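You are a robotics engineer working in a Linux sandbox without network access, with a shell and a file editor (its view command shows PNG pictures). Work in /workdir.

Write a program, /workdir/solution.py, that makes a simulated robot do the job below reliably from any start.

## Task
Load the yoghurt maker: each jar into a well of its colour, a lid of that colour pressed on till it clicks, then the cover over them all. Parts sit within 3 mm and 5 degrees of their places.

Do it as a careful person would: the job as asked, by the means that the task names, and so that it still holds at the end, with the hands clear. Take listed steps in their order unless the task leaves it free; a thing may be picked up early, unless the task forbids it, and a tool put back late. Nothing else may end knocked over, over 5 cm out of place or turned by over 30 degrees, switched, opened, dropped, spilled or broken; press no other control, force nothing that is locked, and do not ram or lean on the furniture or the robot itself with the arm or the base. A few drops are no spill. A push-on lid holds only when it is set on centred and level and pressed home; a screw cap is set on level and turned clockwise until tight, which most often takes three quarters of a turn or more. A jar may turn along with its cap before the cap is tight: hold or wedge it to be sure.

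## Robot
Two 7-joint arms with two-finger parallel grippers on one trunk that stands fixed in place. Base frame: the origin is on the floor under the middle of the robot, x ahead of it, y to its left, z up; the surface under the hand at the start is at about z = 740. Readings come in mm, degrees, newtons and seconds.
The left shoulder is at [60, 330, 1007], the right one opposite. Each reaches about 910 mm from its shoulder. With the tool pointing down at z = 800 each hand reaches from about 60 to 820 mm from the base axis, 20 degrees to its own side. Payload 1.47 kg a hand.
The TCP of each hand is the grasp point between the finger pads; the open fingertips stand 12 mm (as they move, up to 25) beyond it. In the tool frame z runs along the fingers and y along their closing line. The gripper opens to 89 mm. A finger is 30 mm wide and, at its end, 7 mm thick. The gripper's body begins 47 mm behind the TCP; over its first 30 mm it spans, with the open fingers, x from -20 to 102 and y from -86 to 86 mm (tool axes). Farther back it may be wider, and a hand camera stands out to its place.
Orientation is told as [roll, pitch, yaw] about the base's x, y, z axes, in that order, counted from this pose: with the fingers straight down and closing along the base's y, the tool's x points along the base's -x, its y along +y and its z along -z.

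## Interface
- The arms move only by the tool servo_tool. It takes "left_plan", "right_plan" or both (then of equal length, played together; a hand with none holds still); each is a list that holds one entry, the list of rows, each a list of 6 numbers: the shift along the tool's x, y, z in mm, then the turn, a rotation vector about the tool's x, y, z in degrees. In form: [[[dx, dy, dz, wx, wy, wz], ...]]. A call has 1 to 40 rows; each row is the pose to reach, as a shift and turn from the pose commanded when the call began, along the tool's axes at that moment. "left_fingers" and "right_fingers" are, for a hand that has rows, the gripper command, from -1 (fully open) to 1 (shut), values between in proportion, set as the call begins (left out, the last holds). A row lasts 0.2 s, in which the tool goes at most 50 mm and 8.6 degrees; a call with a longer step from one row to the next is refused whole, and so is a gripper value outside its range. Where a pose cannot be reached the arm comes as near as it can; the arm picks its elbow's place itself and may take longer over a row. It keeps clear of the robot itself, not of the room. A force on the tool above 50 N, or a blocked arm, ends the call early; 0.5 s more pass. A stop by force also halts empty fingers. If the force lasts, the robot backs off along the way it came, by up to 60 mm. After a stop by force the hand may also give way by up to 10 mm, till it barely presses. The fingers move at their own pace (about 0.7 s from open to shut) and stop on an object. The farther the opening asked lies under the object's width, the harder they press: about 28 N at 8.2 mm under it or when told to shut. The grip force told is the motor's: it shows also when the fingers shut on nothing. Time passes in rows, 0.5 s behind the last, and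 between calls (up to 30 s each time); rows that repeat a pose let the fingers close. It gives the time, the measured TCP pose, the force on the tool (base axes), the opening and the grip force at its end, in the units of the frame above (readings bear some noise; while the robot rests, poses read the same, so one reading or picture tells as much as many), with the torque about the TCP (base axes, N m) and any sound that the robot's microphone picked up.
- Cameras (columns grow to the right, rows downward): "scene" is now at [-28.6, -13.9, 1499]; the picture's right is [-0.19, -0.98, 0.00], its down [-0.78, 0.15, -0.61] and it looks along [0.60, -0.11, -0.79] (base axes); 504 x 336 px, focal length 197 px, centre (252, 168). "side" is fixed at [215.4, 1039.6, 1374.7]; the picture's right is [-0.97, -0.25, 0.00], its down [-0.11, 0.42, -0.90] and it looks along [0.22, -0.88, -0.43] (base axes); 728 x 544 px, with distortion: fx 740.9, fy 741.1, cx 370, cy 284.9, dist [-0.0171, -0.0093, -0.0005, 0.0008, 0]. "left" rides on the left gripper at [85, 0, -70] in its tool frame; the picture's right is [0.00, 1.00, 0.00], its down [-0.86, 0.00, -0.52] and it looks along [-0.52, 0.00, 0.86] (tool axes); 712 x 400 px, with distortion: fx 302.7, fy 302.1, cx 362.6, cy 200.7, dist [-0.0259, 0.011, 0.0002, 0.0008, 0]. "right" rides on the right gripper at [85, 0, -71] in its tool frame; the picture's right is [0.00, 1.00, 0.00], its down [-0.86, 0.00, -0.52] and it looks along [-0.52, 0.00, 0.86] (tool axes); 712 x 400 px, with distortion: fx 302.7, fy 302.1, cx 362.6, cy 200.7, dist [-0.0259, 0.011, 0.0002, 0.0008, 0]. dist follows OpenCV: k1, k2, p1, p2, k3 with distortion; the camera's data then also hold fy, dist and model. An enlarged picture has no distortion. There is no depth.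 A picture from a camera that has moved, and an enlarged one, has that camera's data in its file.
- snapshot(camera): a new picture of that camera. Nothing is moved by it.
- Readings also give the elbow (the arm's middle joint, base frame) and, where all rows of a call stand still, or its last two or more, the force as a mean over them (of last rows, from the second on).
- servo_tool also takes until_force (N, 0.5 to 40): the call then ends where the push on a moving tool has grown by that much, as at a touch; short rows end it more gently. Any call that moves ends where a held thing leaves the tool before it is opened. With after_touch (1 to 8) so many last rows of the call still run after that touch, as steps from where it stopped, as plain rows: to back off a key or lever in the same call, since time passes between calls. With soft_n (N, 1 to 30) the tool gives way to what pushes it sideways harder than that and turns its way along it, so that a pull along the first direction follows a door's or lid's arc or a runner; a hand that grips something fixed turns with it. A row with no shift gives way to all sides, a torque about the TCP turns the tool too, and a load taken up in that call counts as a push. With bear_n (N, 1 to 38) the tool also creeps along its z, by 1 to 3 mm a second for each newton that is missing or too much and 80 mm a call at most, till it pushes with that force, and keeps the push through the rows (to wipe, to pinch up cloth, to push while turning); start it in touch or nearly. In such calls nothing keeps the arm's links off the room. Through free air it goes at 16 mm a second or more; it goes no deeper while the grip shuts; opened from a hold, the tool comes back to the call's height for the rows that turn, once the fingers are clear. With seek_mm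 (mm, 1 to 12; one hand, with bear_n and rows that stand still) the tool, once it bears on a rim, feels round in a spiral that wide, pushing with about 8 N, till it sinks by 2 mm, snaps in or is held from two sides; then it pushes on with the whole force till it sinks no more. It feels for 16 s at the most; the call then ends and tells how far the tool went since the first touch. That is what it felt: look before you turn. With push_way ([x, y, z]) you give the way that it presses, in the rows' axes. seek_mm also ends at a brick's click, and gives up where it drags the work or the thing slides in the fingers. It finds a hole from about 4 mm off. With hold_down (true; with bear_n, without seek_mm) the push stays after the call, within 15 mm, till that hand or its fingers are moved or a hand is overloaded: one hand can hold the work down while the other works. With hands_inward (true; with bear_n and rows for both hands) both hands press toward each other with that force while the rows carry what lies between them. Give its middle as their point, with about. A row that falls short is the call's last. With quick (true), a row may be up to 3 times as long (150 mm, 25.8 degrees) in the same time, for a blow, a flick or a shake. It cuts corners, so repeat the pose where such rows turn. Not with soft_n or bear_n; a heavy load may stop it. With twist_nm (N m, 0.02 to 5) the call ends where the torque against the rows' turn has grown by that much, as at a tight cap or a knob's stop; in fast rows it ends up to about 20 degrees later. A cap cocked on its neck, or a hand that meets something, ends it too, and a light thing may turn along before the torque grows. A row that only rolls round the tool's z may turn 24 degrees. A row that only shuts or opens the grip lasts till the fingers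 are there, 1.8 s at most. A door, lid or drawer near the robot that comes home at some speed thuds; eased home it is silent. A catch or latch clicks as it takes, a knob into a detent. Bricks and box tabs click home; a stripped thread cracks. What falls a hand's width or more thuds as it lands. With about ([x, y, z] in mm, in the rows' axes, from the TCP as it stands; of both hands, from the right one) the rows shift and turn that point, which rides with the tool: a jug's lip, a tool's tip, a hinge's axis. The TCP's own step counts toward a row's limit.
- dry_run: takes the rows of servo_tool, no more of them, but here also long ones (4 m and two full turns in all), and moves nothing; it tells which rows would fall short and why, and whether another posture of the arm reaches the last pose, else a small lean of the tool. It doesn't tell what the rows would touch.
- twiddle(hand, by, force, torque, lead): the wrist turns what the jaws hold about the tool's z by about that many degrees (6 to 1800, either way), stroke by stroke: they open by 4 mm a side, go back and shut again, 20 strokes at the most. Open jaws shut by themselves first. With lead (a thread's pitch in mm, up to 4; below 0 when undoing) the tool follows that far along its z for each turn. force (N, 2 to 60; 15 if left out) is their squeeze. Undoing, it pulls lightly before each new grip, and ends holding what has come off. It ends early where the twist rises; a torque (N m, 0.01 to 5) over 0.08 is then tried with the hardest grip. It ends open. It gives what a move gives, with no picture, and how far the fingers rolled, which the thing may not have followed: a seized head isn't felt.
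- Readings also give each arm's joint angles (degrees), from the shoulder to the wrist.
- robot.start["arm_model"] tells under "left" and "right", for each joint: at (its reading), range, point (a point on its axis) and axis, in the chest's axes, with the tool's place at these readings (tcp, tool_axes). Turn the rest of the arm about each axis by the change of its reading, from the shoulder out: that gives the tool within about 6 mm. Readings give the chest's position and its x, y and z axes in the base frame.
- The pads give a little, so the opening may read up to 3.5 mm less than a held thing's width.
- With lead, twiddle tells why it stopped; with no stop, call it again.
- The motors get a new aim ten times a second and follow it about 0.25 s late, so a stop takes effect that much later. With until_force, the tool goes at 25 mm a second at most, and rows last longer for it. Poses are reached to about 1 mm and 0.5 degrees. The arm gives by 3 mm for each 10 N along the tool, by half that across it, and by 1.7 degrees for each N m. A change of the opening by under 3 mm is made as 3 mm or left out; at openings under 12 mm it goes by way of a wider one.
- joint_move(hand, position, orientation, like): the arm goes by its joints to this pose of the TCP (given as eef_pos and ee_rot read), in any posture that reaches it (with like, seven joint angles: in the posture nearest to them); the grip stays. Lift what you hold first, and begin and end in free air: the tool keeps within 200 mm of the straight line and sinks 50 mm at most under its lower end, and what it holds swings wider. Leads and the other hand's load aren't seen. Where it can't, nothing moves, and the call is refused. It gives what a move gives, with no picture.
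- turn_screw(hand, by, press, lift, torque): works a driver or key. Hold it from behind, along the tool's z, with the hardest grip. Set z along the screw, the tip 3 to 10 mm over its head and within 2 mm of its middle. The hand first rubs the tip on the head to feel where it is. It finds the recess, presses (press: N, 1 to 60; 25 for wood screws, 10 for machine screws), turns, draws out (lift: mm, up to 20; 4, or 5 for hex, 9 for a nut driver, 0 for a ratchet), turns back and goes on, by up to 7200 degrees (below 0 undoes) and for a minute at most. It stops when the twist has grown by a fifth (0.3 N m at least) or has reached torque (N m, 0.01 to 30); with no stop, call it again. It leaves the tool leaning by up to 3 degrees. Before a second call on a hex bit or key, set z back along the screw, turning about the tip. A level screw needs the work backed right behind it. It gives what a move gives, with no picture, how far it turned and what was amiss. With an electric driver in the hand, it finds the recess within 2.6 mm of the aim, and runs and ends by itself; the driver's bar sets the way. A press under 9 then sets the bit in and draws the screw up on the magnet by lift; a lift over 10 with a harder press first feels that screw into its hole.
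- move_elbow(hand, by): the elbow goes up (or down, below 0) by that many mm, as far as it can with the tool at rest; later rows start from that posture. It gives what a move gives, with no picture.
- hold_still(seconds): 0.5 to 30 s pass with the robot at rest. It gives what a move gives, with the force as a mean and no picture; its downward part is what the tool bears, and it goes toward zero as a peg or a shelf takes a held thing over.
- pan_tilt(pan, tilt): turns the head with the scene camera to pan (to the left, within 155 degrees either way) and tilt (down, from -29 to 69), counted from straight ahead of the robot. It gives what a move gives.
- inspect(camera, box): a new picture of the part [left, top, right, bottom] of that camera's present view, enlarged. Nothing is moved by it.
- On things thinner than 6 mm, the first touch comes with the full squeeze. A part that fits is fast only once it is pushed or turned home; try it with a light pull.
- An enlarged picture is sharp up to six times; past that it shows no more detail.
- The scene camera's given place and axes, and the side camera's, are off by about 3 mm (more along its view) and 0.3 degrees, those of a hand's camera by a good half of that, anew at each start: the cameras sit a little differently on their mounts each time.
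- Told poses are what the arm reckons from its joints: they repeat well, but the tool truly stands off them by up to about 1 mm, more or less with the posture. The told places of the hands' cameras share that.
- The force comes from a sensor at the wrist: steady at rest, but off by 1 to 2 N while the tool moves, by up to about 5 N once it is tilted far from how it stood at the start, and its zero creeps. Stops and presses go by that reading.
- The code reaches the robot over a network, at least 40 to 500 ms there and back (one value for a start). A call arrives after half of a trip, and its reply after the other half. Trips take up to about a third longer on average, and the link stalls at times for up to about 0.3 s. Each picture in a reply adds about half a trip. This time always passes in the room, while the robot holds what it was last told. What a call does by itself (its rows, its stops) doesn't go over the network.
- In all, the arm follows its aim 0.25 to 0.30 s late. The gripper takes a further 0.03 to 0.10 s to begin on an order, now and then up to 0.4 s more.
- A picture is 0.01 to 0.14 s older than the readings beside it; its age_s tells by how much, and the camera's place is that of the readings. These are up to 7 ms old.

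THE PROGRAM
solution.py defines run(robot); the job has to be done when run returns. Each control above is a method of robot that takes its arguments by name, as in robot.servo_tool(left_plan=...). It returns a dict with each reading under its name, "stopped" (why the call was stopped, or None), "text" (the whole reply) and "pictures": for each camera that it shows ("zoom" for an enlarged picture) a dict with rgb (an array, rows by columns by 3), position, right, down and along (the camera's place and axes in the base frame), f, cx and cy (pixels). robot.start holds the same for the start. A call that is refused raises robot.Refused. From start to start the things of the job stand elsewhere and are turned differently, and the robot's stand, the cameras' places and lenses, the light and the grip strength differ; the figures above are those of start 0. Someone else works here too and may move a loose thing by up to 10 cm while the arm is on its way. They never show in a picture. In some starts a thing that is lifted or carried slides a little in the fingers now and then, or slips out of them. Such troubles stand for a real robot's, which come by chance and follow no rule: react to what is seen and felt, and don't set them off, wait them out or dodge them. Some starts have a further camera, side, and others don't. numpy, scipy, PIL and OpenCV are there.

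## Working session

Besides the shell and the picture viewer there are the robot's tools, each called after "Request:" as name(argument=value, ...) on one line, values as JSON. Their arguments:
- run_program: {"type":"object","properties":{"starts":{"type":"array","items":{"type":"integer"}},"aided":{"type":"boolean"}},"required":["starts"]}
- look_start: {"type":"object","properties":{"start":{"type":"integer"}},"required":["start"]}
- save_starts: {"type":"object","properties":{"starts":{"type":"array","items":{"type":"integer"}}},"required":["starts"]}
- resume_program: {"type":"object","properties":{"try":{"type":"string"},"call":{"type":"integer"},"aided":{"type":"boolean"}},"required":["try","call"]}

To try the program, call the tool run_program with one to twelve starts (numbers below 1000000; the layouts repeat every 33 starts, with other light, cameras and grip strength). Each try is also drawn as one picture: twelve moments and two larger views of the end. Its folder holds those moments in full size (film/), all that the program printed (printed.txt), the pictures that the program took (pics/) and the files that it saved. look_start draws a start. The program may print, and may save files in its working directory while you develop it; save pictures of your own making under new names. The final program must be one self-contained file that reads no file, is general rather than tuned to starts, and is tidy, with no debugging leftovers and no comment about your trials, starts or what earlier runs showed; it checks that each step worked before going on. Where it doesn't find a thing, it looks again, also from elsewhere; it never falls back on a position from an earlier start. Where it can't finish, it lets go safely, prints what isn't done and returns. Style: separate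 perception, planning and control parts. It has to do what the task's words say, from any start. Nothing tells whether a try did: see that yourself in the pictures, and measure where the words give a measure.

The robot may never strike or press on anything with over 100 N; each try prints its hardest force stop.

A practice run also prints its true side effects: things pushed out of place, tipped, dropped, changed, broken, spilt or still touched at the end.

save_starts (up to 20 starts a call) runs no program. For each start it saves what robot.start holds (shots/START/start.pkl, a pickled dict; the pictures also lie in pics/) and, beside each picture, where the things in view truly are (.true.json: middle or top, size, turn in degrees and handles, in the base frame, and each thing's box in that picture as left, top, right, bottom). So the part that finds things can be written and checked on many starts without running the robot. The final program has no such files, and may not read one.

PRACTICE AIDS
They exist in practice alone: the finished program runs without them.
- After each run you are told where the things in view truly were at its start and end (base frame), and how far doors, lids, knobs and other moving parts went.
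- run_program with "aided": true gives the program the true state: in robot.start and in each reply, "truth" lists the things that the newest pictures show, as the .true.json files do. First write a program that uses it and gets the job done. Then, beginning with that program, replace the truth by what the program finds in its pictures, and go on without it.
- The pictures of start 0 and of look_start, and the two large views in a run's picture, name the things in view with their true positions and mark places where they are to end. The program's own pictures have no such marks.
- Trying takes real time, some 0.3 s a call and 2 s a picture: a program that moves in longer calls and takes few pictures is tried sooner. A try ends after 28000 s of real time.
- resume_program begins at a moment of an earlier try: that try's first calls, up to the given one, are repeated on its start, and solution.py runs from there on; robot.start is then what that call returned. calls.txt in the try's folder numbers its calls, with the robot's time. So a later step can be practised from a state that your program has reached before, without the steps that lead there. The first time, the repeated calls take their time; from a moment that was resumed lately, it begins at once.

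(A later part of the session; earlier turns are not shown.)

Request:
run_program(starts=[53,38,39,41,42,43,44,47,48,49,52,55], aided=true)

```text
start 53: the program ran to its end; ended at 863 s after 485 calls; force stops 0; side effects: none; picture: runs/019_start53/film.png
truly, at the start (base frame, mm): yoghurt maker middle [737.0, -139.0, 765.0], turned -88.0 degrees; blueberry yoghurt jar middle [553.0, 205.0, 772.0], turned -101.0 degrees; maple yoghurt jar middle [751.0, 217.0, 772.0], turned 179.0 degrees; strawberry yoghurt jar middle [677.0, 217.0, 772.0], turned 175.0 degrees; maple yoghurt jar middle [843.0, 39.0, 772.0], turned 85.0 degrees; blueberry yoghurt jar middle [830.0, 234.0, 772.0], turned -66.0 degrees; strawberry yoghurt jar middle [734.0, 122.0, 772.0], turned 105.0 degrees; maple yoghurt jar middle [653.0, 109.0, 772.0], turned -87.0 degrees; yoghurt maker cover middle [803.0, -420.0, 796.0], turned -11.0 degrees; blue jar lid middle [558.0, -17.0, 747.0], turned -9.0 degrees; yellow jar lid middle [607.0, -360.0, 747.0], turned 26.0 degrees; red jar lid middle [556.0, -131.0, 747.0], turned -9.0 degrees; yellow jar lid middle [580.0, 109.0, 747.0], turned 88.0 degrees; blue jar lid middle [556.0, -503.0, 747.0], turned -86.0 degrees; red jar lid middle [707.0, 32.0, 747.0], turned 97.0 degrees; yellow jar lid middle [554.0, -245.0, 747.0], turned 9.0 degrees
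truly, at the end (base frame, mm): yoghurt maker middle [737.0, -139.0, 765.0], turned -88.0 degrees; blueberry yoghurt jar middle [804.0, -104.0, 810.0], turned -131.0 degrees; maple yoghurt jar middle [693.0, -199.0, 810.0], turned 128.0 degrees; strawberry yoghurt jar middle [752.0, -65.0, 810.0], turned 160.0 degrees; maple yoghurt jar middle [689.0, -81.0, 810.0], turned 61.0 degrees; blueberry yoghurt jar middle [662.0, -142.0, 810.0], turned -146.0 degrees; strawberry yoghurt jar middle [756.0, -211.0, 810.0], turned 81.0 degrees; maple yoghurt jar middle [806.0, -169.0, 810.0], turned -67.0 degrees; yoghurt maker cover middle [738.0, -138.0, 826.0], turned 12.0 degrees; blue jar lid middle [662.0, -142.0, 839.0], turned 36.0 degrees; yellow jar lid middle [806.0, -169.0, 839.0], turned 86.0 degrees; red jar lid middle [756.0, -211.0, 839.0], turned -21.0 degrees; yellow jar lid middle [693.0, -199.0, 839.0], turned 25.0 degrees; blue jar lid middle [804.0, -104.0, 839.0], turned -100.0 degrees; red jar lid middle [752.0, -65.0, 839.0], turned 109.0 degrees; yellow jar lid middle [689.0, -81.0, 839.0], turned 26.0 degrees
transfer left yellow jar [842.7  38.9 740.4] 40.0 -0.4 0.0 None -27.9 0.0
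seat blue jar of well 3 True 6.7 -0.0 [-0.7  0.7 -1.1]
Setback: the yellow jar is no longer where it was

start 38: the program ran to its end; ended at 955 s after 522 calls; force stops 0; side effects: none; picture: runs/019_start38/film.png
truly, at the start (base frame, mm): yoghurt maker middle [730.0, -190.0, 765.0], turned -90.0 degrees; blueberry yoghurt jar middle [636.0, -19.0, 772.0], turned 15.0 degrees; maple yoghurt jar middle [742.0, -12.0, 772.0], turned 16.0 degrees; strawberry yoghurt jar middle [609.0, 212.0, 772.0], turned -84.0 degrees; maple yoghurt jar middle [684.0, 172.0, 772.0], turned 170.0 degrees; blueberry yoghurt jar middle [789.0, 176.0, 772.0], turned 89.0 degrees; strawberry yoghurt jar middle [827.0, 16.0, 772.0], turned 80.0 degrees; maple yoghurt jar middle [652.0, 79.0, 772.0], turned -111.0 degrees; yoghurt maker cover middle [736.0, -489.0, 796.0], turned -169.0 degrees; blue jar lid middle [549.0, -117.0, 747.0], turned -11.0 degrees; yellow jar lid middle [547.0, -375.0, 747.0], turned 39.0 degrees; red jar lid middle [539.0, -197.0, 747.0], turned -86.0 degrees; yellow jar lid middle [558.0, 109.0, 747.0], turned -127.0 degrees; blue jar lid middle [549.0, -476.0, 747.0], turned 14.0 degrees; red jar lid middle [550.0, -5.0, 747.0], turned 83.0 degrees; yellow jar lid middle [548.0, -276.0, 747.0], turned 5.0 degrees
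truly, at the end (base frame, mm): yoghurt maker middle [730.0, -190.0, 765.0], turned -90.0 degrees; blueberry yoghurt jar middle [797.0, -157.0, 810.0], turned -1.0 degrees; maple yoghurt jar middle [685.0, -249.0, 810.0], turned -3.0 degrees; strawberry yoghurt jar middle [747.0, -263.0, 810.0], turned -118.0 degrees; maple yoghurt jar middle [798.0, -223.0, 810.0], turned 170.0 degrees; blueberry yoghurt jar middle [656.0, -190.0, 810.0], turned 18.0 degrees; strawberry yoghurt jar middle [748.0, -116.0, 810.0], turned 5.0 degrees; maple yoghurt jar middle [685.0, -131.0, 810.0], turned -108.0 degrees; yoghurt maker cover middle [731.0, -191.0, 826.0], turned -142.0 degrees; blue jar lid middle [656.0, -190.0, 839.0], turned 38.0 degrees; yellow jar lid middle [685.0, -249.0, 839.0], turned 6.0 degrees; red jar lid middle [748.0, -116.0, 839.0], turned -127.0 degrees; yellow jar lid middle [685.0, -131.0, 839.0], turned -146.0 degrees; blue jar lid middle [797.0, -157.0, 839.0], turned -5.0 degrees; red jar lid middle [747.0, -263.0, 839.0], turned 55.0 degrees; yellow jar lid middle [798.0, -223.0, 839.0], turned 57.0 degrees
Setback: the blue jar slipped out of the fingers
Setback: the red jar slipped out of the fingers
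transfer left red jar [746.   30.1 739.5] -75.0 -4.2 -90 None -15.0 -90
transfer left red jar [666.5 188.6 739.3] -25.0 -15.0 -90 None -45.0 0

start 39: the program ran to its end; ended at 908 s after 530 calls; force stops 0; side effects: none; picture: runs/019_start39/film.png
truly, at the start (base frame, mm): yoghurt maker middle [680.0, -90.0, 765.0], turned -90.0 degrees; blueberry yoghurt jar middle [667.0, 82.0, 772.0], turned 39.0 degrees; maple yoghurt jar middle [796.0, 87.0, 772.0], turned -93.0 degrees; strawberry yoghurt jar middle [692.0, 266.0, 772.0], turned -89.0 degrees; maple yoghurt jar middle [502.0, 251.0, 772.0], turned -17.0 degrees; blueberry yoghurt jar middle [779.0, 228.0, 772.0], turned -124.0 degrees; strawberry yoghurt jar middle [684.0, 163.0, 772.0], turned 94.0 degrees; maple yoghurt jar middle [597.0, 203.0, 772.0], turned -115.0 degrees; yoghurt maker cover middle [755.0, -383.0, 796.0], turned -64.0 degrees; blue jar lid middle [503.0, 0.0, 747.0], turned 2.0 degrees; yellow jar lid middle [534.0, -260.0, 747.0], turned 93.0 degrees; red jar lid middle [496.0, -78.0, 747.0], turned -2.0 degrees; yellow jar lid middle [517.0, 163.0, 747.0], turned -4.0 degrees; blue jar lid middle [480.0, -355.0, 747.0], turned 9.0 degrees; red jar lid middle [513.0, 83.0, 747.0], turned -6.0 degrees; yellow jar lid middle [501.0, -180.0, 747.0], turned 8.0 degrees
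truly, at the end (base frame, mm): yoghurt maker middle [680.0, -90.0, 765.0], turned -90.0 degrees; blueberry yoghurt jar middle [748.0, -58.0, 810.0], turned -17.0 degrees; maple yoghurt jar middle [634.0, -149.0, 810.0], turned -125.0 degrees; strawberry yoghurt jar middle [698.0, -17.0, 810.0], turned -133.0 degrees; maple yoghurt jar middle [749.0, -123.0, 810.0], turned -13.0 degrees; blueberry yoghurt jar middle [606.0, -90.0, 810.0], turned 156.0 degrees; strawberry yoghurt jar middle [697.0, -163.0, 810.0], turned 71.0 degrees; maple yoghurt jar middle [634.0, -32.0, 810.0], turned -124.0 degrees; yoghurt maker cover middle [681.0, -90.0, 826.0], turned -38.0 degrees; blue jar lid middle [748.0, -58.0, 839.0], turned -8.0 degrees; yellow jar lid middle [634.0, -149.0, 839.0], turned 52.0 degrees; red jar lid middle [697.0, -163.0, 839.0], turned -22.0 degrees; yellow jar lid middle [634.0, -32.0, 839.0], turned -26.0 degrees; blue jar lid middle [606.0, -90.0, 839.0], turned 86.0 degrees; red jar lid middle [698.0, -17.0, 839.0], turned -49.0 degrees; yellow jar lid middle [749.0, -123.0, 839.0], turned 46.0 degrees
Setback: the blue jar slipped out of the fingers
transfer left blue jar [731.8  78.8 739.1] 95.0 -37.9 90 None 15.0 90
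transfer left blue jar [610.1  86.1 739.9] 65.0 15.0 90 None -30.0 0
grip False [-29.    0.   26.9] 65.0
grip False [-29.    0.   26.9] 65.0
Setback: the blue jar slipped out of the fingers

start 41: the program ran to its end; ended at 910 s after 436 calls; force stops 0; side effects: none; picture: runs/019_start41/film.png
truly, at the start (base frame, mm): yoghurt maker middle [630.0, -190.0, 765.0], turned -90.0 degrees; blueberry yoghurt jar middle [636.0, 92.0, 772.0], turned -102.0 degrees; maple yoghurt jar middle [723.0, -22.0, 772.0], turned -17.0 degrees; strawberry yoghurt jar middle [713.0, 74.0, 772.0], turned -80.0 degrees; maple yoghurt jar middle [543.0, -4.0, 772.0], turned 102.0 degrees; blueberry yoghurt jar middle [735.0, 161.0, 772.0], turned -97.0 degrees; strawberry yoghurt jar middle [523.0, 114.0, 772.0], turned -177.0 degrees; maple yoghurt jar middle [565.0, 195.0, 772.0], turned 16.0 degrees; yoghurt maker cover middle [684.0, -468.0, 796.0], turned 163.0 degrees; blue jar lid middle [416.0, -109.0, 747.0], turned 153.0 degrees; yellow jar lid middle [477.0, -415.0, 747.0], turned -92.0 degrees; red jar lid middle [455.0, -193.0, 747.0], turned -2.0 degrees; yellow jar lid middle [433.0, 107.0, 747.0], turned 48.0 degrees; blue jar lid middle [449.0, -508.0, 747.0], turned 77.0 degrees; red jar lid middle [428.0, -5.0, 747.0], turned 110.0 degrees; yellow jar lid middle [455.0, -334.0, 747.0], turned -24.0 degrees
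truly, at the end (base frame, mm): yoghurt maker middle [630.0, -190.0, 765.0], turned -90.0 degrees; blueberry yoghurt jar middle [699.0, -158.0, 810.0], turned -75.0 degrees; maple yoghurt jar middle [698.0, -222.0, 810.0], turned -18.0 degrees; strawberry yoghurt jar middle [648.0, -117.0, 810.0], turned -96.0 degrees; maple yoghurt jar middle [585.0, -131.0, 810.0], turned 98.0 degrees; blueberry yoghurt jar middle [556.0, -190.0, 810.0], turned -160.0 degrees; strawberry yoghurt jar middle [648.0, -263.0, 810.0], turned 145.0 degrees; maple yoghurt jar middle [584.0, -249.0, 810.0], turned -32.0 degrees; yoghurt maker cover middle [631.0, -190.0, 826.0], turned -171.0 degrees; blue jar lid middle [699.0, -158.0, 839.0], turned 67.0 degrees; yellow jar lid middle [584.0, -249.0, 839.0], turned -101.0 degrees; red jar lid middle [648.0, -117.0, 839.0], turned -41.0 degrees; yellow jar lid middle [585.0, -131.0, 839.0], turned 24.0 degrees; blue jar lid middle [556.0, -190.0, 839.0], turned 177.0 degrees; red jar lid middle [648.0, -263.0, 839.0], turned 75.0 degrees; yellow jar lid middle [698.0, -222.0, 839.0], turned 26.0 degrees
Setback: the blue jar is no longer where it was
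seat blue jar of well 3 True 1.5 -8.3 [-0.4  0.   0.5]

start 42: the program ran to its end; ended at 785 s after 417 calls; force stops 0; side effects: none; picture: runs/019_start42/film.png
truly, at the start (base frame, mm): yoghurt maker middle [680.0, -140.0, 765.0], turned -90.0 degrees; blueberry yoghurt jar middle [683.0, 219.0, 772.0], turned -47.0 degrees; maple yoghurt jar middle [780.0, 33.0, 772.0], turned -59.0 degrees; strawberry yoghurt jar middle [512.0, 208.0, 772.0], turned -172.0 degrees; maple yoghurt jar middle [663.0, 32.0, 772.0], turned 122.0 degrees; blueberry yoghurt jar middle [796.0, 211.0, 772.0], turned -106.0 degrees; strawberry yoghurt jar middle [737.0, 127.0, 772.0], turned -78.0 degrees; maple yoghurt jar middle [589.0, 135.0, 772.0], turned -103.0 degrees; yoghurt maker cover middle [724.0, -432.0, 796.0], turned -112.0 degrees; blue jar lid middle [509.0, -52.0, 747.0], turned 2.0 degrees; yellow jar lid middle [496.0, -305.0, 747.0], turned -166.0 degrees; red jar lid middle [510.0, -137.0, 747.0], turned -8.0 degrees; yellow jar lid middle [492.0, 117.0, 747.0], turned -5.0 degrees; blue jar lid middle [497.0, -413.0, 747.0], turned -14.0 degrees; red jar lid middle [533.0, 26.0, 747.0], turned 5.0 degrees; yellow jar lid middle [505.0, -226.0, 747.0], turned 6.0 degrees
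truly, at the end (base frame, mm): yoghurt maker middle [680.0, -140.0, 765.0], turned -90.0 degrees; blueberry yoghurt jar middle [606.0, -141.0, 810.0], turned -97.0 degrees; maple yoghurt jar middle [632.0, -198.0, 810.0], turned -79.0 degrees; strawberry yoghurt jar middle [697.0, -213.0, 810.0], turned 148.0 degrees; maple yoghurt jar middle [748.0, -172.0, 810.0], turned 149.0 degrees; blueberry yoghurt jar middle [748.0, -107.0, 810.0], turned -169.0 degrees; strawberry yoghurt jar middle [698.0, -67.0, 810.0], turned -93.0 degrees; maple yoghurt jar middle [634.0, -81.0, 810.0], turned -111.0 degrees; yoghurt maker cover middle [681.0, -139.0, 826.0], turned -86.0 degrees; blue jar lid middle [748.0, -107.0, 839.0], turned -78.0 degrees; yellow jar lid middle [632.0, -198.0, 839.0], turned 163.0 degrees; red jar lid middle [698.0, -67.0, 839.0], turned -40.0 degrees; yellow jar lid middle [634.0, -81.0, 839.0], turned -27.0 degrees; blue jar lid middle [606.0, -141.0, 839.0], turned 70.0 degrees; red jar lid middle [697.0, -213.0, 839.0], turned -22.0 degrees; yellow jar lid middle [748.0, -172.0, 839.0], turned 30.0 degrees
seat blue lid of well 0 True 5.2 9.0 [0.2 0.3 1.2]

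start 43: the program ran to its end; ended at 793 s after 445 calls; force stops 0; side effects: none; picture: runs/019_start43/film.png
truly, at the start (base frame, mm): yoghurt maker middle [620.0, -188.0, 765.0], turned -90.0 degrees; blueberry yoghurt jar middle [461.0, 193.0, 772.0], turned -80.0 degrees; maple yoghurt jar middle [712.0, -4.0, 772.0], turned -93.0 degrees; strawberry yoghurt jar middle [543.0, 168.0, 772.0], turned -147.0 degrees; maple yoghurt jar middle [526.0, -16.0, 772.0], turned -137.0 degrees; blueberry yoghurt jar middle [670.0, 164.0, 772.0], turned -12.0 degrees; strawberry yoghurt jar middle [642.0, 85.0, 772.0], turned -177.0 degrees; maple yoghurt jar middle [560.0, 77.0, 772.0], turned -96.0 degrees; yoghurt maker cover middle [708.0, -469.0, 796.0], turned 171.0 degrees; blue jar lid middle [440.0, -118.0, 747.0], turned 43.0 degrees; yellow jar lid middle [508.0, -427.0, 747.0], turned -88.0 degrees; red jar lid middle [628.0, -21.0, 747.0], turned 88.0 degrees; yellow jar lid middle [478.0, 68.0, 747.0], turned 0.0 degrees; blue jar lid middle [503.0, -534.0, 747.0], turned 66.0 degrees; red jar lid middle [430.0, -27.0, 747.0], turned -7.0 degrees; yellow jar lid middle [447.0, -262.0, 747.0], turned -139.0 degrees
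truly, at the end (base frame, mm): yoghurt maker middle [620.0, -188.0, 765.0], turned -90.0 degrees; blueberry yoghurt jar middle [689.0, -156.0, 810.0], turned -78.0 degrees; maple yoghurt jar middle [575.0, -130.0, 810.0], turned -164.0 degrees; strawberry yoghurt jar middle [638.0, -261.0, 810.0], turned 174.0 degrees; maple yoghurt jar middle [575.0, -247.0, 810.0], turned -162.0 degrees; blueberry yoghurt jar middle [546.0, -189.0, 810.0], turned -89.0 degrees; strawberry yoghurt jar middle [638.0, -115.0, 810.0], turned 143.0 degrees; maple yoghurt jar middle [689.0, -221.0, 810.0], turned -125.0 degrees; yoghurt maker cover middle [622.0, -188.0, 826.0], turned -163.0 degrees; blue jar lid middle [546.0, -189.0, 839.0], turned 21.0 degrees; yellow jar lid middle [575.0, -247.0, 839.0], turned -96.0 degrees; red jar lid middle [638.0, -115.0, 839.0], turned 40.0 degrees; yellow jar lid middle [689.0, -221.0, 839.0], turned 11.0 degrees; blue jar lid middle [689.0, -156.0, 839.0], turned 42.0 degrees; red jar lid middle [638.0, -261.0, 839.0], turned -44.0 degrees; yellow jar lid middle [575.0, -130.0, 839.0], turned -94.0 degrees
Setback: the yellow jar is no longer where it was

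start 44: the program ran to its end; ended at 700 s after 418 calls; force stops 0; side effects: none; picture: runs/019_start44/film.png
truly, at the start (base frame, mm): yoghurt maker middle [630.0, -240.0, 765.0], turned -90.0 degrees; blueberry yoghurt jar middle [637.0, 34.0, 772.0], turned -103.0 degrees; maple yoghurt jar middle [646.0, 139.0, 772.0], turned -80.0 degrees; strawberry yoghurt jar middle [563.0, 118.0, 772.0], turned -124.0 degrees; maple yoghurt jar middle [576.0, -56.0, 772.0], turned 104.0 degrees; blueberry yoghurt jar middle [735.0, 94.0, 772.0], turned -102.0 degrees; strawberry yoghurt jar middle [735.0, -42.0, 772.0], turned -76.0 degrees; maple yoghurt jar middle [550.0, 25.0, 772.0], turned -107.0 degrees; yoghurt maker cover middle [743.0, -512.0, 796.0], turned -178.0 degrees; blue jar lid middle [452.0, -161.0, 747.0], turned 104.0 degrees; yellow jar lid middle [535.0, -532.0, 747.0], turned -72.0 degrees; red jar lid middle [462.0, -240.0, 747.0], turned 0.0 degrees; yellow jar lid middle [470.0, 84.0, 747.0], turned 89.0 degrees; blue jar lid middle [452.0, -549.0, 747.0], turned -100.0 degrees; red jar lid middle [479.0, -77.0, 747.0], turned -1.0 degrees; yellow jar lid middle [441.0, -373.0, 747.0], turned -3.0 degrees
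truly, at the end (base frame, mm): yoghurt maker middle [630.0, -240.0, 765.0], turned -90.0 degrees; blueberry yoghurt jar middle [698.0, -207.0, 810.0], turned -79.0 degrees; maple yoghurt jar middle [584.0, -298.0, 810.0], turned -95.0 degrees; strawberry yoghurt jar middle [648.0, -167.0, 810.0], turned -155.0 degrees; maple yoghurt jar middle [583.0, -181.0, 810.0], turned 107.0 degrees; blueberry yoghurt jar middle [555.0, -240.0, 810.0], turned -142.0 degrees; strawberry yoghurt jar middle [647.0, -313.0, 810.0], turned -98.0 degrees; maple yoghurt jar middle [699.0, -272.0, 810.0], turned -139.0 degrees; yoghurt maker cover middle [631.0, -240.0, 826.0], turned -155.0 degrees; blue jar lid middle [698.0, -207.0, 839.0], turned 7.0 degrees; yellow jar lid middle [584.0, -298.0, 839.0], turned -70.0 degrees; red jar lid middle [647.0, -313.0, 839.0], turned -36.0 degrees; yellow jar lid middle [699.0, -272.0, 839.0], turned 93.0 degrees; blue jar lid middle [555.0, -240.0, 839.0], turned 5.0 degrees; red jar lid middle [648.0, -167.0, 839.0], turned -32.0 degrees; yellow jar lid middle [583.0, -181.0, 839.0], turned 30.0 degrees

start 47: the program ran to its end; ended at 1083 s after 564 calls; force stops 0; side effects: none; picture: runs/019_start47/film.png
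truly, at the start (base frame, mm): yoghurt maker middle [627.0, -102.0, 765.0], turned -88.0 degrees; blueberry yoghurt jar middle [621.0, 189.0, 772.0], turned -105.0 degrees; maple yoghurt jar middle [719.0, 81.0, 772.0], turned 8.0 degrees; strawberry yoghurt jar middle [474.0, 264.0, 772.0], turned 30.0 degrees; maple yoghurt jar middle [536.0, 96.0, 772.0], turned -115.0 degrees; blueberry yoghurt jar middle [742.0, 283.0, 772.0], turned 167.0 degrees; strawberry yoghurt jar middle [702.0, 181.0, 772.0], turned -92.0 degrees; maple yoghurt jar middle [633.0, 91.0, 772.0], turned 38.0 degrees; yoghurt maker cover middle [687.0, -397.0, 796.0], turned -62.0 degrees; blue jar lid middle [447.0, 172.0, 747.0], turned 47.0 degrees; yellow jar lid middle [454.0, -232.0, 747.0], turned 15.0 degrees; red jar lid middle [447.0, -38.0, 747.0], turned -79.0 degrees; yellow jar lid middle [630.0, 284.0, 747.0], turned 123.0 degrees; blue jar lid middle [415.0, -324.0, 747.0], turned 157.0 degrees; red jar lid middle [436.0, 61.0, 747.0], turned -115.0 degrees; yellow jar lid middle [448.0, -123.0, 747.0], turned 163.0 degrees
truly, at the end (base frame, mm): yoghurt maker middle [627.0, -102.0, 765.0], turned -88.0 degrees; blueberry yoghurt jar middle [553.0, -105.0, 810.0], turned -168.0 degrees; maple yoghurt jar middle [583.0, -163.0, 810.0], turned -15.0 degrees; strawberry yoghurt jar middle [647.0, -174.0, 810.0], turned -11.0 degrees; maple yoghurt jar middle [697.0, -132.0, 810.0], turned -140.0 degrees; blueberry yoghurt jar middle [693.0, -66.0, 816.0], turned 64.0 degrees; strawberry yoghurt jar middle [642.0, -29.0, 810.0], turned -95.0 degrees; maple yoghurt jar middle [578.0, -46.0, 810.0], turned 25.0 degrees; yoghurt maker cover middle [687.0, -397.0, 796.0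], turned -62.0 degrees; blue jar lid middle [447.0, 172.0, 747.0], turned 47.0 degrees; yellow jar lid middle [454.0, -232.0, 747.0], turned 15.0 degrees; red jar lid middle [447.0, -38.0, 747.0], turned -79.0 degrees; yellow jar lid middle [630.0, 284.0, 747.0], turned 123.0 degrees; blue jar lid middle [415.0, -324.0, 747.0], turned 157.0 degrees; red jar lid middle [436.0, 61.0, 747.0], turned -115.0 degrees; yellow jar lid middle [448.0, -123.0, 747.0], turned 163.0 degrees
seat blue jar of well 0 False 0.6 0.1 [-2.2  1.2  6.7]
seat blue jar of well 0 True 1.6 6.4 [-0.1  0.  -1.3]
seat blue jar of well 0 True 3.8 8.0 [-0.7  0.1 -0.3]
confirm False [0. 0. 0.]
Setback: the blue jar of well 0 is not seen in its place
missing [('jar', 'blue')]
missing [('jar', 'blue')]
missing [('jar', 'blue')]
Setback: no jar for the places left is in sight and in reach
missing [('jar', 'blue')]
missing [('jar', 'blue')]
missing [('jar', 'blue')]
Setback: no jar for the places left is in sight and in reach
missing [('jar', 'blue')]
missing [('jar', 'blue')]
missing [('jar', 'blue')]
Setback: no jar for the places left is in sight and in reach
missing [('jar', 'blue')]
missing [('jar', 'blue')]
missing [('jar', 'blue')]
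Setback: no jar for the places left is in sight and in reach
missing [('jar', 'blue')]
missing [('jar', 'blue')]
missing [('jar', 'blue')]
Setback: no jar for the places left is in sight and in reach
Not done: the blue jar of well 0 is not in place
Not done: the blue lid of well 0 is not in place
Not done: the red lid of well 1 is not in place
Not done: the yellow lid of well 2 is not in place
Not done: the blue lid of well 3 is not in place
Not done: the yellow lid of well 4 is not in place
Not done: the red lid of well 5 is not in place
Not done: the yellow lid of well 6 is not in place
Not done: the cover is not in place

start 48: the program ran to its end; ended at 744 s after 408 calls; force stops 0; side effects: none; picture: runs/019_start48/film.png
truly, at the start (base frame, mm): yoghurt maker middle [678.0, -202.0, 765.0], turned -92.0 degrees; blueberry yoghurt jar middle [595.0, 1.0, 772.0], turned -39.0 degrees; maple yoghurt jar middle [798.0, -15.0, 772.0], turned 8.0 degrees; strawberry yoghurt jar middle [562.0, 175.0, 772.0], turned 26.0 degrees; maple yoghurt jar middle [512.0, 60.0, 772.0], turned -14.0 degrees; blueberry yoghurt jar middle [778.0, 127.0, 772.0], turned -77.0 degrees; strawberry yoghurt jar middle [664.0, 122.0, 772.0], turned -164.0 degrees; maple yoghurt jar middle [690.0, 4.0, 772.0], turned -126.0 degrees; yoghurt maker cover middle [755.0, -477.0, 796.0], turned -172.0 degrees; blue jar lid middle [512.0, -105.0, 747.0], turned 0.0 degrees; yellow jar lid middle [554.0, -390.0, 747.0], turned -62.0 degrees; red jar lid middle [502.0, -189.0, 747.0], turned -87.0 degrees; yellow jar lid middle [462.0, 168.0, 747.0], turned 46.0 degrees; blue jar lid middle [512.0, -557.0, 747.0], turned -159.0 degrees; red jar lid middle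 [512.0, -20.0, 747.0], turned 0.0 degrees; yellow jar lid middle [497.0, -297.0, 747.0], turned -102.0 degrees
truly, at the end (base frame, mm): yoghurt maker middle [678.0, -202.0, 765.0], turned -92.0 degrees; blueberry yoghurt jar middle [748.0, -172.0, 810.0], turned -58.0 degrees; maple yoghurt jar middle [630.0, -259.0, 810.0], turned 7.0 degrees; strawberry yoghurt jar middle [698.0, -129.0, 810.0], turned -27.0 degrees; maple yoghurt jar middle [634.0, -141.0, 810.0], turned -27.0 degrees; blueberry yoghurt jar middle [604.0, -199.0, 810.0], turned -105.0 degrees; strawberry yoghurt jar middle [693.0, -276.0, 810.0], turned 165.0 degrees; maple yoghurt jar middle [745.0, -237.0, 810.0], turned -96.0 degrees; yoghurt maker cover middle [679.0, -202.0, 826.0], turned -148.0 degrees; blue jar lid middle [604.0, -199.0, 839.0], turned 47.0 degrees; yellow jar lid middle [634.0, -141.0, 839.0], turned -32.0 degrees; red jar lid middle [698.0, -129.0, 839.0], turned -127.0 degrees; yellow jar lid middle [630.0, -259.0, 839.0], turned -33.0 degrees; blue jar lid middle [748.0, -172.0, 839.0], turned 177.0 degrees; red jar lid middle [693.0, -276.0, 839.0], turned -29.0 degrees; yellow jar lid middle [745.0, -237.0, 839.0], turned -53.0 degrees

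start 49: the program ran to its end; ended at 838 s after 386 calls; force stops 0; side effects: none; picture: runs/019_start49/film.png
truly, at the start (base frame, mm): yoghurt maker middle [629.0, -70.0, 765.0], turned -93.0 degrees; blueberry yoghurt jar middle [447.0, 218.0, 772.0], turned 124.0 degrees; maple yoghurt jar middle [720.0, 179.0, 772.0], turned -90.0 degrees; strawberry yoghurt jar middle [622.0, 316.0, 772.0], turned 38.0 degrees; maple yoghurt jar middle [654.0, 98.0, 772.0], turned 93.0 degrees; blueberry yoghurt jar middle [725.0, 267.0, 772.0], turned -91.0 degrees; strawberry yoghurt jar middle [547.0, 227.0, 772.0], turned -75.0 degrees; maple yoghurt jar middle [547.0, 124.0, 772.0], turned -10.0 degrees; yoghurt maker cover middle [675.0, -345.0, 796.0], turned -177.0 degrees; blue jar lid middle [443.0, 33.0, 747.0], turned 1.0 degrees; yellow jar lid middle [472.0, -251.0, 747.0], turned -21.0 degrees; red jar lid middle [443.0, -45.0, 747.0], turned -1.0 degrees; yellow jar lid middle [478.0, 317.0, 747.0], turned -47.0 degrees; blue jar lid middle [421.0, -344.0, 747.0], turned -110.0 degrees; red jar lid middle [464.0, 108.0, 747.0], turned -97.0 degrees; yellow jar lid middle [439.0, -130.0, 747.0], turned -8.0 degrees
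truly, at the end (base frame, mm): yoghurt maker middle [629.0, -70.0, 765.0], turned -93.0 degrees; blueberry yoghurt jar middle [555.0, -66.0, 810.0], turned 97.0 degrees; maple yoghurt jar middle [580.0, -127.0, 810.0], turned -123.0 degrees; strawberry yoghurt jar middle [651.0, 2.0, 810.0], turned 11.0 degrees; maple yoghurt jar middle [586.0, -9.0, 810.0], turned 82.0 degrees; blueberry yoghurt jar middle [699.0, -41.0, 810.0], turned -126.0 degrees; strawberry yoghurt jar middle [643.0, -144.0, 810.0], turned -106.0 degrees; maple yoghurt jar middle [534.0, 201.0, 766.0], turned 16.0 degrees; yoghurt maker cover middle [675.0, -345.0, 796.0], turned -177.0 degrees; blue jar lid middle [443.0, 33.0, 747.0], turned 1.0 degrees; yellow jar lid middle [472.0, -251.0, 747.0], turned -21.0 degrees; red jar lid middle [443.0, -45.0, 747.0], turned -1.0 degrees; yellow jar lid middle [478.0, 317.0, 747.0], turned -47.0 degrees; blue jar lid middle [421.0, -344.0, 747.0], turned -110.0 degrees; red jar lid middle [464.0, 108.0, 747.0], turned -97.0 degrees; yellow jar lid middle [439.0, -130.0, 747.0], turned -8.0 degrees
Setback: the yellow jar slipped out of the fingers
transfer left yellow jar [553.9 203.  740.2] 65.0 106.5 90 None -15.0 0
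grip False [-29.    0.   26.9] 65.0
Setback: the left arm fell short of its goal
transfer left yellow jar [552.2 204.6 740.2] 65.0 106.0 90 None -15.0 0
Setback: the left arm fell short of its goal
transfer left yellow jar [550.6 205.4 740.3] 65.0 106.0 90 None -15.0 0
grip False [-29.    0.   26.9] 65.0
grip False [-29.    0.   26.9] 65.0
Setback: the left arm fell short of its goal
grip False [-29.    0.   26.9] 65.0
transfer left yellow jar [549.6 204.2 740.3] 65.0 106.0 90 None -15.0 0
Setback: the left arm fell short of its goal
Not done: the yellow jar of well 6 is not in place
Not done: the blue lid of well 0 is not in place
Not done: the red lid of well 1 is not in place
Not done: the yellow lid of well 2 is not in place
Not done: the blue lid of well 3 is not in place
Not done: the yellow lid of well 4 is not in place
Not done: the red lid of well 5 is not in place
Not done: the yellow lid of well 6 is not in place
Not done: the cover is not in place

start 52: the program ran to its end; ended at 824 s after 412 calls; force stops 0; side effects: none; picture: runs/019_start52/film.png
truly, at the start (base frame, mm): yoghurt maker middle [581.0, -80.0, 765.0], turned -90.0 degrees; blueberry yoghurt jar middle [485.0, 89.0, 772.0], turned 70.0 degrees; maple yoghurt jar middle [709.0, 90.0, 772.0], turned 90.0 degrees; strawberry yoghurt jar middle [500.0, 260.0, 772.0], turned -73.0 degrees; maple yoghurt jar middle [619.0, 95.0, 772.0], turned -90.0 degrees; blueberry yoghurt jar middle [700.0, 287.0, 772.0], turned 119.0 degrees; strawberry yoghurt jar middle [697.0, 180.0, 772.0], turned -67.0 degrees; maple yoghurt jar middle [406.0, 174.0, 772.0], turned -115.0 degrees; yoghurt maker cover middle [628.0, -361.0, 796.0], turned 165.0 degrees; blue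 jar lid middle [373.0, 73.0, 747.0], turned -17.0 degrees; yellow jar lid middle [409.0, -282.0, 747.0], turned 25.0 degrees; red jar lid middle [405.0, -61.0, 747.0], turned 39.0 degrees; yellow jar lid middle [405.0, 292.0, 747.0], turned -3.0 degrees; blue jar lid middle [431.0, -383.0, 747.0], turned -4.0 degrees; red jar lid middle [598.0, 191.0, 747.0], turned 122.0 degrees; yellow jar lid middle [408.0, -151.0, 747.0], turned 0.0 degrees
truly, at the end (base frame, mm): yoghurt maker middle [581.0, -80.0, 765.0], turned -90.0 degrees; blueberry yoghurt jar middle [650.0, -48.0, 810.0], turned 82.0 degrees; maple yoghurt jar middle [535.0, -139.0, 810.0], turned 56.0 degrees; strawberry yoghurt jar middle [599.0, -7.0, 810.0], turned -96.0 degrees; maple yoghurt jar middle [536.0, -21.0, 810.0], turned -94.0 degrees; blueberry yoghurt jar middle [507.0, -80.0, 810.0], turned 140.0 degrees; strawberry yoghurt jar middle [599.0, -154.0, 810.0], turned -97.0 degrees; maple yoghurt jar middle [650.0, -112.0, 810.0], turned -150.0 degrees; yoghurt maker cover middle [582.0, -80.0, 826.0], turned -167.0 degrees; blue jar lid middle [650.0, -48.0, 839.0], turned -30.0 degrees; yellow jar lid middle [536.0, -21.0, 839.0], turned 50.0 degrees; red jar lid middle [599.0, -154.0, 839.0], turned 19.0 degrees; yellow jar lid middle [535.0, -139.0, 839.0], turned -42.0 degrees; blue jar lid middle [507.0, -80.0, 839.0], turned 104.0 degrees; red jar lid middle [599.0, -7.0, 839.0], turned 115.0 degrees; yellow jar lid middle [650.0, -112.0, 839.0], turned -16.0 degrees

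start 55: the program ran to its end; ended at 1003 s after 600 calls; force stops 0; side effects: none; picture: runs/019_start55/film.png
truly, at the start (base frame, mm): yoghurt maker middle [580.0, -190.0, 765.0], turned -90.0 degrees; blueberry yoghurt jar middle [584.0, 107.0, 772.0], turned -90.0 degrees; maple yoghurt jar middle [680.0, -20.0, 772.0], turned -85.0 degrees; strawberry yoghurt jar middle [499.0, 180.0, 772.0], turned 152.0 degrees; maple yoghurt jar middle [581.0, -14.0, 772.0], turned 88.0 degrees; blueberry yoghurt jar middle [681.0, 187.0, 772.0], turned 19.0 degrees; strawberry yoghurt jar middle [680.0, 67.0, 772.0], turned -26.0 degrees; maple yoghurt jar middle [502.0, 39.0, 772.0], turned -107.0 degrees; yoghurt maker cover middle [653.0, -513.0, 796.0], turned -169.0 degrees; blue jar lid middle [399.0, 176.0, 747.0], turned -131.0 degrees; yellow jar lid middle [411.0, -371.0, 747.0], turned 155.0 degrees; red jar lid middle [401.0, -144.0, 747.0], turned -29.0 degrees; yellow jar lid middle [408.0, 75.0, 747.0], turned -17.0 degrees; blue jar lid middle [451.0, -514.0, 747.0], turned 28.0 degrees; red jar lid middle [357.0, -29.0, 747.0], turned 34.0 degrees; yellow jar lid middle [413.0, -264.0, 747.0], turned 9.0 degrees
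truly, at the end (base frame, mm): yoghurt maker middle [580.0, -189.0, 765.0], turned -89.0 degrees; blueberry yoghurt jar middle [505.0, -190.0, 810.0], turned -117.0 degrees; maple yoghurt jar middle [648.0, -221.0, 810.0], turned -91.0 degrees; strawberry yoghurt jar middle [597.0, -261.0, 810.0], turned 106.0 degrees; maple yoghurt jar middle [534.0, -248.0, 810.0], turned 67.0 degrees; blueberry yoghurt jar middle [648.0, -156.0, 810.0], turned -74.0 degrees; strawberry yoghurt jar middle [596.0, -116.0, 810.0], turned -33.0 degrees; maple yoghurt jar middle [533.0, -131.0, 810.0], turned -119.0 degrees; yoghurt maker cover middle [580.0, -188.0, 826.0], turned -136.0 degrees; blue jar lid middle [505.0, -190.0, 839.0], turned 179.0 degrees; yellow jar lid middle [533.0, -131.0, 839.0], turned -170.0 degrees; red jar lid middle [597.0, -261.0, 839.0], turned -50.0 degrees; yellow jar lid middle [534.0, -248.0, 839.0], turned -92.0 degrees; blue jar lid middle [648.0, -156.0, 839.0], turned 19.0 degrees; red jar lid middle [596.0, -116.0, 839.0], turned -10.0 degrees; yellow jar lid middle [648.0, -221.0, 839.0], turned 79.0 degrees
seat blue jar of well 0 True 6.0 0.0 [ 1.7 -0.1 -0.1]
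seat blue jar of well 0 True 6.0 0.0 [ 1.7 -0.8 -0.9]
seat blue jar of well 0 True 6.1 0.0 [ 1.3 -0.1 -0.4]
seat blue jar of well 0 True 6.3 0.0 [ 4.5 -1.3 -0.6]
seat blue jar of well 0 True 6.1 -0.0 [ 0.9 -1.3  0.2]
seat blue jar of well 0 True 6.2 0.0 [ 1.7  0.  -0.4]
Setback: the blue jar of well 0 does not go in
seat blue jar of well 0 True 0.0 -10.2 [ 1.6 -0.3 -1.1]
seat blue jar of well 0 True 0.1 -10.0 [ 1.2 -0.6 -0.4]
seat blue jar of well 0 True 13.0 -0.0 [ 0.1  0.7 -1.5]
seat blue jar of well 0 True 5.6 0.0 [ 1.6  0.4 -1.7]
seat blue jar of well 0 True 9.7 0.0 [ 0.6  0.9 -2.8]
seat blue jar of well 0 True 12.7 0.0 [ 0.4  0.8 -1.5]
Setback: the blue jar of well 0 does not go in
seat red lid of well 5 True 8.4 0.0 [0.3 0.5 0.6]
```

```bash
cd /workdir && for s in 47 49 55 39 38; do python3 dev/lg.py runs/019_start$s > dev/l$s.txt; done; n=$(grep -n "transfer.*blue jar of well 0" dev/l47.txt | head -1 | cut -d: -f1); sed -n "$n,+75p" dev/l47.txt | grep -v "note part\|dry every" | cut -c1-190
```

```text
   note transfer left blue jar [740.8 282.5 738.6] 30.0 45.99 0.0 blue jar of well 0 -57.17 0.0
94 servo r 16 {} t 182.0 [ 358.6 -419.6 1077.4] [ -0.2  -0.2 180. ] F [0.4 0.1 0.4] o 60.0 g 0.2 
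96 servo l 18 {'left_fingers': -0.46} t 186.8 [738.  277.2 841.9] [   0.2   30.2 -134.1] F [-0.2 -0.2  0.1] o 64.8 g 0.1 
97 snapshot left 122_left.png
98 servo l 4 {} t 188.7 [738.6 279.  837.8] [  -0.3   29.9 -134.4] F [-0.3 -0.1  0.3] o 64.8 g 0.0 
99 servo l 14 {'until_force': 6.0} t 192.3 [738.3 279.2 792.1] [  -0.3   29.9 -134.4] F [-0.3 -0.2  0.2] o 64.8 g 0.1 
100 servo l 4 {'left_fingers': 1.0} t 194.4 [738.3 279.2 792.3] [  -0.3   29.9 -134.3] F [-0.4 -0.3  0.1] o 51.2 g 27.6 
101 snapshot left 127_left.png
   note gripfit 0.88 78
   note grip True [-21.6  -0.   47.7] 30.0
103 servo l 8 {} t 197.6 [738.6 279.4 912. ] [   0.4   29.7 -134. ] F [-0.2 -0.3 -1.5] o 51.2 g 27.5 
104 servo l 21 {} t 202.6 [693.9 -62.7 913.8] [ -0.1  30.4 122.9] F [-0.2 -0.2 -1.4] o 50.9 g 26.9 
105 snapshot left 132_left.png
   note gripfit 0.71 49
   note grip True [-28.    0.   57.8] 30.0
   note maker 0.98 136 [-3.4  3.  -0.9]
106 servo l 4 {} t 204.6 [691.1 -63.2 919.7] [  0.4  30.1 123.1] F [-0.1 -0.1 -1.3] o 50.9 g 27.4 
107 servo l 18 {'until_force': 6.0} t 208.9 [690.9 -63.1 859.1] [  0.   29.7 122.9] F [ 0.1  0.  -1.4] o 50.9 g 27.0 
108 snapshot left 135_left.png
   note gripfit 0.75 51
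   note grip True [-28.   -0.1  57.9] 30.0
   note maker 0.97 137 [ 0.  -0.2  0.4]
   note line [-0.3  0.1 -1.4 -0.1  0.3]
109 servo l 25 {'until_force': 9.0} t 215.1 [690.6 -63.6 836.8] [  0.1  29.8 123. ] F [-2.2  1.2  6.7] o 50.9 g 27.0 
110 snapshot left 138_left.png
   note gripfit 0.85 57
   note grip True [-25.    0.   53.4] 30.06
   note seat blue jar of well 0 False 0.56 0.06 [-2.2  1.2  6.7]
111 servo l 7 {} t 217.7 [689.8 -63.3 848.8] [  0.4  29.9 123.1] F [ 0.1 -0.1 -1.2] o 50.9 g 27.1 
112 servo l 4 {} t 219.2 [689.8 -63.3 848.9] [  0.4  30.  123.1] F [ 0.1  0.1 -1.3] o 50.9 g 27.1 
113 servo l 4 {} t 220.8 [689.  -62.3 853.6] [ -0.4  29.9 122.7] F [-0.3  0.  -1.2] o 50.9 g 26.8 
114 snapshot left 142_left.png
   note gripfit 0.75 52
   note grip True [-28.   -0.1  57.9] 30.06
   note maker 0.99 139 [ 0.1  0.  -0.4]
   note line [ 1.6 -0.6  4.  -0.1  0.1]
115 servo l 6 {} t 223.2 [690.5 -63.  858.4] [  0.4  29.9 123.1] F [ 0.  -0.3 -1.4] o 50.9 g 26.4 
116 snapshot left 144_left.png
   note gripfit 0.74 50
   note grip True [-27.9  -0.2  57.8] 30.06
   note maker 0.97 137 [-0.1  0.4  0. ]
   note line [ 0.1  0.2 -0.6 -0.1  0.2]
117 servo l 25 {'until_force': 9.0} t 227.8 [691.1 -63.1 843.9] [  0.   30.2 122.9] F [-0.1  0.  -1.3] o 50.9 g 27.3 stopped in row 18 (left hand): the force on the tool changed by as muc
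118 snapshot left 147_left.png
   note gripfit 0.79 62
   note grip True [-33.3  -0.1  55.8] 36.51
   note seat blue jar of well 0 True 1.59 6.45 [-0.1  0.  -1.3]
119 servo l 7 {} t 230.4 [691.1 -63.5 861.8] [  0.   30.2 122.9] F [ 0.   0.  -1.4] o 50.9 g 27.1 
120 snapshot left 149_left.png
   note gripfit 0.72 56
   note grip True [-33.7  -0.   56.1] 36.51
   note maker 0.96 135 [ 0.1 -0.3  0. ]
   note line [-0.1  1.9 -2.8 -0.   6.3]
121 servo l 9 {} t 233.4 [691.2 -61.1 858.9] [ -0.2  36.2 122.8] F [ 0.2  0.  -1.1] o 50.9 g 27.6 
122 snapshot left 151_left.png
   note gripfit 0.74 58
   note grip True [-33.8   0.   56.1] 36.51
   note maker 0.95 123 [ 0.3 -0.2 -0. ]
   note line [ 0.2 -0.7  0.  -0.1  0.3]
123 servo l 3 {} t 235.2 [691.1 -62.  858.8] [  0.4  36.7 122.7] F [-0.1  0.2 -1.3] o 50.9 g 26.3 
124 snapshot left 153_left.png
   note gripfit 0.74 58
   note grip True [-33.9  -0.   56.1] 36.51
   note maker 0.95 120 [-0.2  0.  -0.3]
   note line [ 0.   0.   0.2  0.4 -0.2]
125 servo l 24 {'until_force': 9.0} t 240.0 [690.2 -61.8 845.3] [  0.2  36.5 123. ] F [-0.7  0.1 -0.3] o 50.9 g 27.2 stopped in row 18 (left hand): the force on the tool changed by as muc
126 snapshot left 156_left.png
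   note gripfit 0.85 34
   note grip True [-38.6   0.1  51.6] 44.55
   note seat blue jar of well 0 True 3.81 8.04 [-0.7  0.1 -0.3]
127 servo l 6 {} t 242.3 [691.  -61.8 860.1] [  0.1  36.6 122.9] F [ 0.  -0.1 -1.3] o 50.9 g 27.0 
```

```bash
cd /workdir && n=$(grep -n "transfer.*blue jar of well 0" dev/l55.txt | head -1 | cut -d: -f1); sed -n "$n,+70p" dev/l55.txt | grep -v "note part\|dry every" | cut -c1-190; grep -n "transfer\|Setback" dev/l55.txt | head -14 | cut -c1-160
```

```text
   note transfer left blue jar [679.6 187.9 739.9] 30.0 42.08 0.0 blue jar of well 0 -59.64 0.0
115 servo l 3 {} t 199.3 [ 504.  -189.1  881.2] [ -0.3   5.1 130.4] F [0.1 0.1 0.1] o 59.9 g 0.1 
116 servo l 19 {'left_fingers': -0.46} t 203.7 [676.7 182.2 840.5] [   0.2   30.  -138.3] F [-0.6 -0.1  0.6] o 65.1 g 0.1 
117 snapshot left 143_left.png
118 servo l 3 {} t 205.1 [677.3 182.1 837.6] [   0.2   30.  -137.8] F [-0.5  0.   1. ] o 65.1 g 0.0 
119 servo l 14 {'until_force': 6.0} t 208.6 [677.4 181.9 792.1] [   0.2   30.  -137.8] F [-0.9  0.   1.3] o 65.1 g 0.1 
120 servo l 4 {'left_fingers': 1.0} t 210.2 [677.4 182.1 792.1] [   0.2   30.  -137.7] F [-1.2  0.1  1.4] o 52.1 g 27.1 
121 snapshot left 147_left.png
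   note gripfit 0.63 42
   note grip True [-23.4   0.3  50.2] 30.0
123 servo l 8 {} t 213.0 [676.5 182.  912.2] [   0.2   30.  -137.7] F [-0.7 -0.3 -0.9] o 52.1 g 27.7 
124 servo l 21 {} t 217.9 [ 647.1 -151.9  914.6] [  0.1  30.  120.4] F [ 1.3 -0.3 -2.4] o 52.1 g 27.8 
125 snapshot left 152_left.png
   note gripfit 0.71 48
   note grip True [-24.1  -0.5  51. ] 30.0
   note maker 0.98 49 [0.9 0.5 0.8]
126 servo l 3 {} t 219.3 [ 644.5 -153.8  913.1] [ -0.3  30.3 120.2] F [ 1.8 -0.2 -2.4] o 52.1 g 27.5 
127 servo l 18 {'until_force': 6.0} t 223.6 [ 645.1 -153.9  851.8] [ -0.3  30.3 120.2] F [ 1.3  0.1 -2.4] o 52.1 g 27.7 
128 snapshot left 155_left.png
   note gripfit 0.86 57
   note grip True [-21.9   0.1  48. ] 30.0
   note maker 1.0 44 [-0.1  0.4 -0.3]
   note line [ 0.2  1.2 -5.1 -0.1 -0.3]
129 servo l 7 {} t 225.8 [ 645.1 -152.9  846.7] [  0.2  30.  120.4] F [ 1.6  0.1 -2.3] o 52.1 g 28.0 
130 snapshot left 157_left.png
   note gripfit 0.76 51
   note grip True [-18.9   0.3  43.6] 30.0
   note maker 1.0 42 [ 0.3 -0.  -0.1]
   note line [ 0.2  0.7 -5.1 -0.   0.1]
131 servo l 29 {'until_force': 9.0} t 231.0 [ 645.2 -152.5  831.2] [ -0.3  29.9 120.3] F [ 1.7 -0.1 -0.1] o 52.1 g 27.8 stopped in row 22 (left hand): the force on the tool changed by as muc
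132 snapshot left 160_left.png
   note gripfit 0.82 56
   note grip True [-18.6   0.1  43.3] 30.0
   note seat blue jar of well 0 True 6.03 0.0 [ 1.7 -0.1 -0.1]
133 servo l 6 {} t 233.0 [ 644.7 -152.5  842.8] [ -0.3  29.9 120.3] F [ 1.4 -0.2 -2.5] o 52.1 g 27.5 
134 snapshot left 162_left.png
   note gripfit 0.81 54
   note grip True [-18.7   0.1  43.4] 30.0
   note maker 1.0 42 [-0.2 -0.2 -0.1]
   note line [ 0.5  0.3 -1.5 -0.1  0.2]
135 servo l 26 {'until_force': 9.0} t 237.5 [ 644.9 -152.7  830.9] [  0.2  30.3 120.5] F [ 1.7 -0.8 -0.9] o 52.1 g 27.8 stopped in row 18 (left hand): the force on the tool changed by as muc
136 snapshot left 164_left.png
   note gripfit 0.79 54
   note grip True [-18.5   0.   43.3] 30.0
   note seat blue jar of well 0 True 5.98 0.0 [ 1.7 -0.8 -0.9]
137 servo l 6 {} t 239.6 [ 644.8 -152.4  842.6] [  0.2  30.1 120.5] F [ 1.2 -0.1 -2.6] o 52.1 g 28.1 
138 snapshot left 166_left.png
   note gripfit 0.91 60
   note grip True [-21.8   0.1  47.9] 30.0
   note maker 1.0 44 [-0.   0.2  0.1]
   note line [ 1.7 -0.3  4.  -0.1 -0.1]
139 servo l 6 {} t 241.6 [ 645.8 -152.5  846.5] [ -0.6  30.1 120.1] F [ 1.4  0.2 -2.1] o 52.1 g 28.1 
140 snapshot left 168_left.png
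   note gripfit 0.75 50
   note grip True [-18.7   0.2  43.5] 30.0
   note maker 1.0 40 [-0.3 -0.2 -0.1]
   note line [ 0.4  0.4 -5.2 -0.1 -0. ]
141 servo l 29 {'until_force': 9.0} t 246.7 [ 646.4 -152.7  831. ] [  0.2  30.2 120.5] F [ 1.3 -0.1 -0.4] o 52.1 g 27.4 stopped in row 21 (left hand): the force on the tool changed by as muc
142 snapshot left 171_left.png
   note gripfit 0.75 51
   note grip True [-18.5   0.1  43.3] 30.0
   note seat blue jar of well 0 True 6.12 0.0 [ 1.3 -0.1 -0.4]
143 servo l 6 {} t 248.7 [ 646.5 -152.4  842.5] [  0.2  30.1 120.5] F [ 1.3 -0.2 -2.1] o 52.1 g 28.1 
144 snapshot left 173_left.png
   note gripfit 0.92 61
   note grip True [-21.8   0.   47.9] 30.0
   note maker 1.0 42 [0.3 0.1 0.2]
31:   note transfer right yellow jar [579.2 -13.7 740.3] 0.0 31.33 0.0 yellow jar of well 4 9.79 0.0
78:   note transfer right red jar [497.2 180.7 740.3] 0.0 54.42 0.0 red jar of well 5 7.02 0.0
118:   note transfer right yellow jar [679.  -20.9 740.4] 5.0 16.52 0.0 yellow jar of well 6 10.28 0.0
157:   note transfer left blue jar [583.4 105.1 739.3] 5.0 -23.25 0.0 blue jar of well 3 -49.56 0.0
198:   note transfer left blue jar [679.6 187.9 739.9] 30.0 42.08 0.0 blue jar of well 0 -59.64 0.0
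329:   note Setback: the blue jar of well 0 does not go in
367:   note transfer right yellow jar [500.   40.  740.3] 0.0 40.05 0.0 yellow jar of well 2 27.94 0.0
411:   note transfer left blue jar [679.8 187.6 740.3] 30.0 42.05 0.0 blue jar of well 0 -59.79 0.0
535:   note Setback: the blue jar of well 0 does not go in
575:   note transfer left red jar [678.6  67.6 740.5] 5.0 -12.99 0.0 red jar of well 1 -19.85 0.0
613:   note transfer left blue jar [680.9 186.7 739.4] 30.0 42.0 0.0 blue jar of well 0 -49.68 0.0
657:   note transfer right red lid [ 398.9 -143.5  740.5] 0.0 28.8 0.0 red lid of well 5 7.38 0.0
730:   note transfer right red lid [355.9 -30.4 741.3] 0.0 45.34 0.0 red lid of well 1 1.75 0.0
803:   note transfer right yellow lid [406.7  75.5 740.5] 0.0 49.45 0.0 yellow lid of well 4 -25.27 0.0
```

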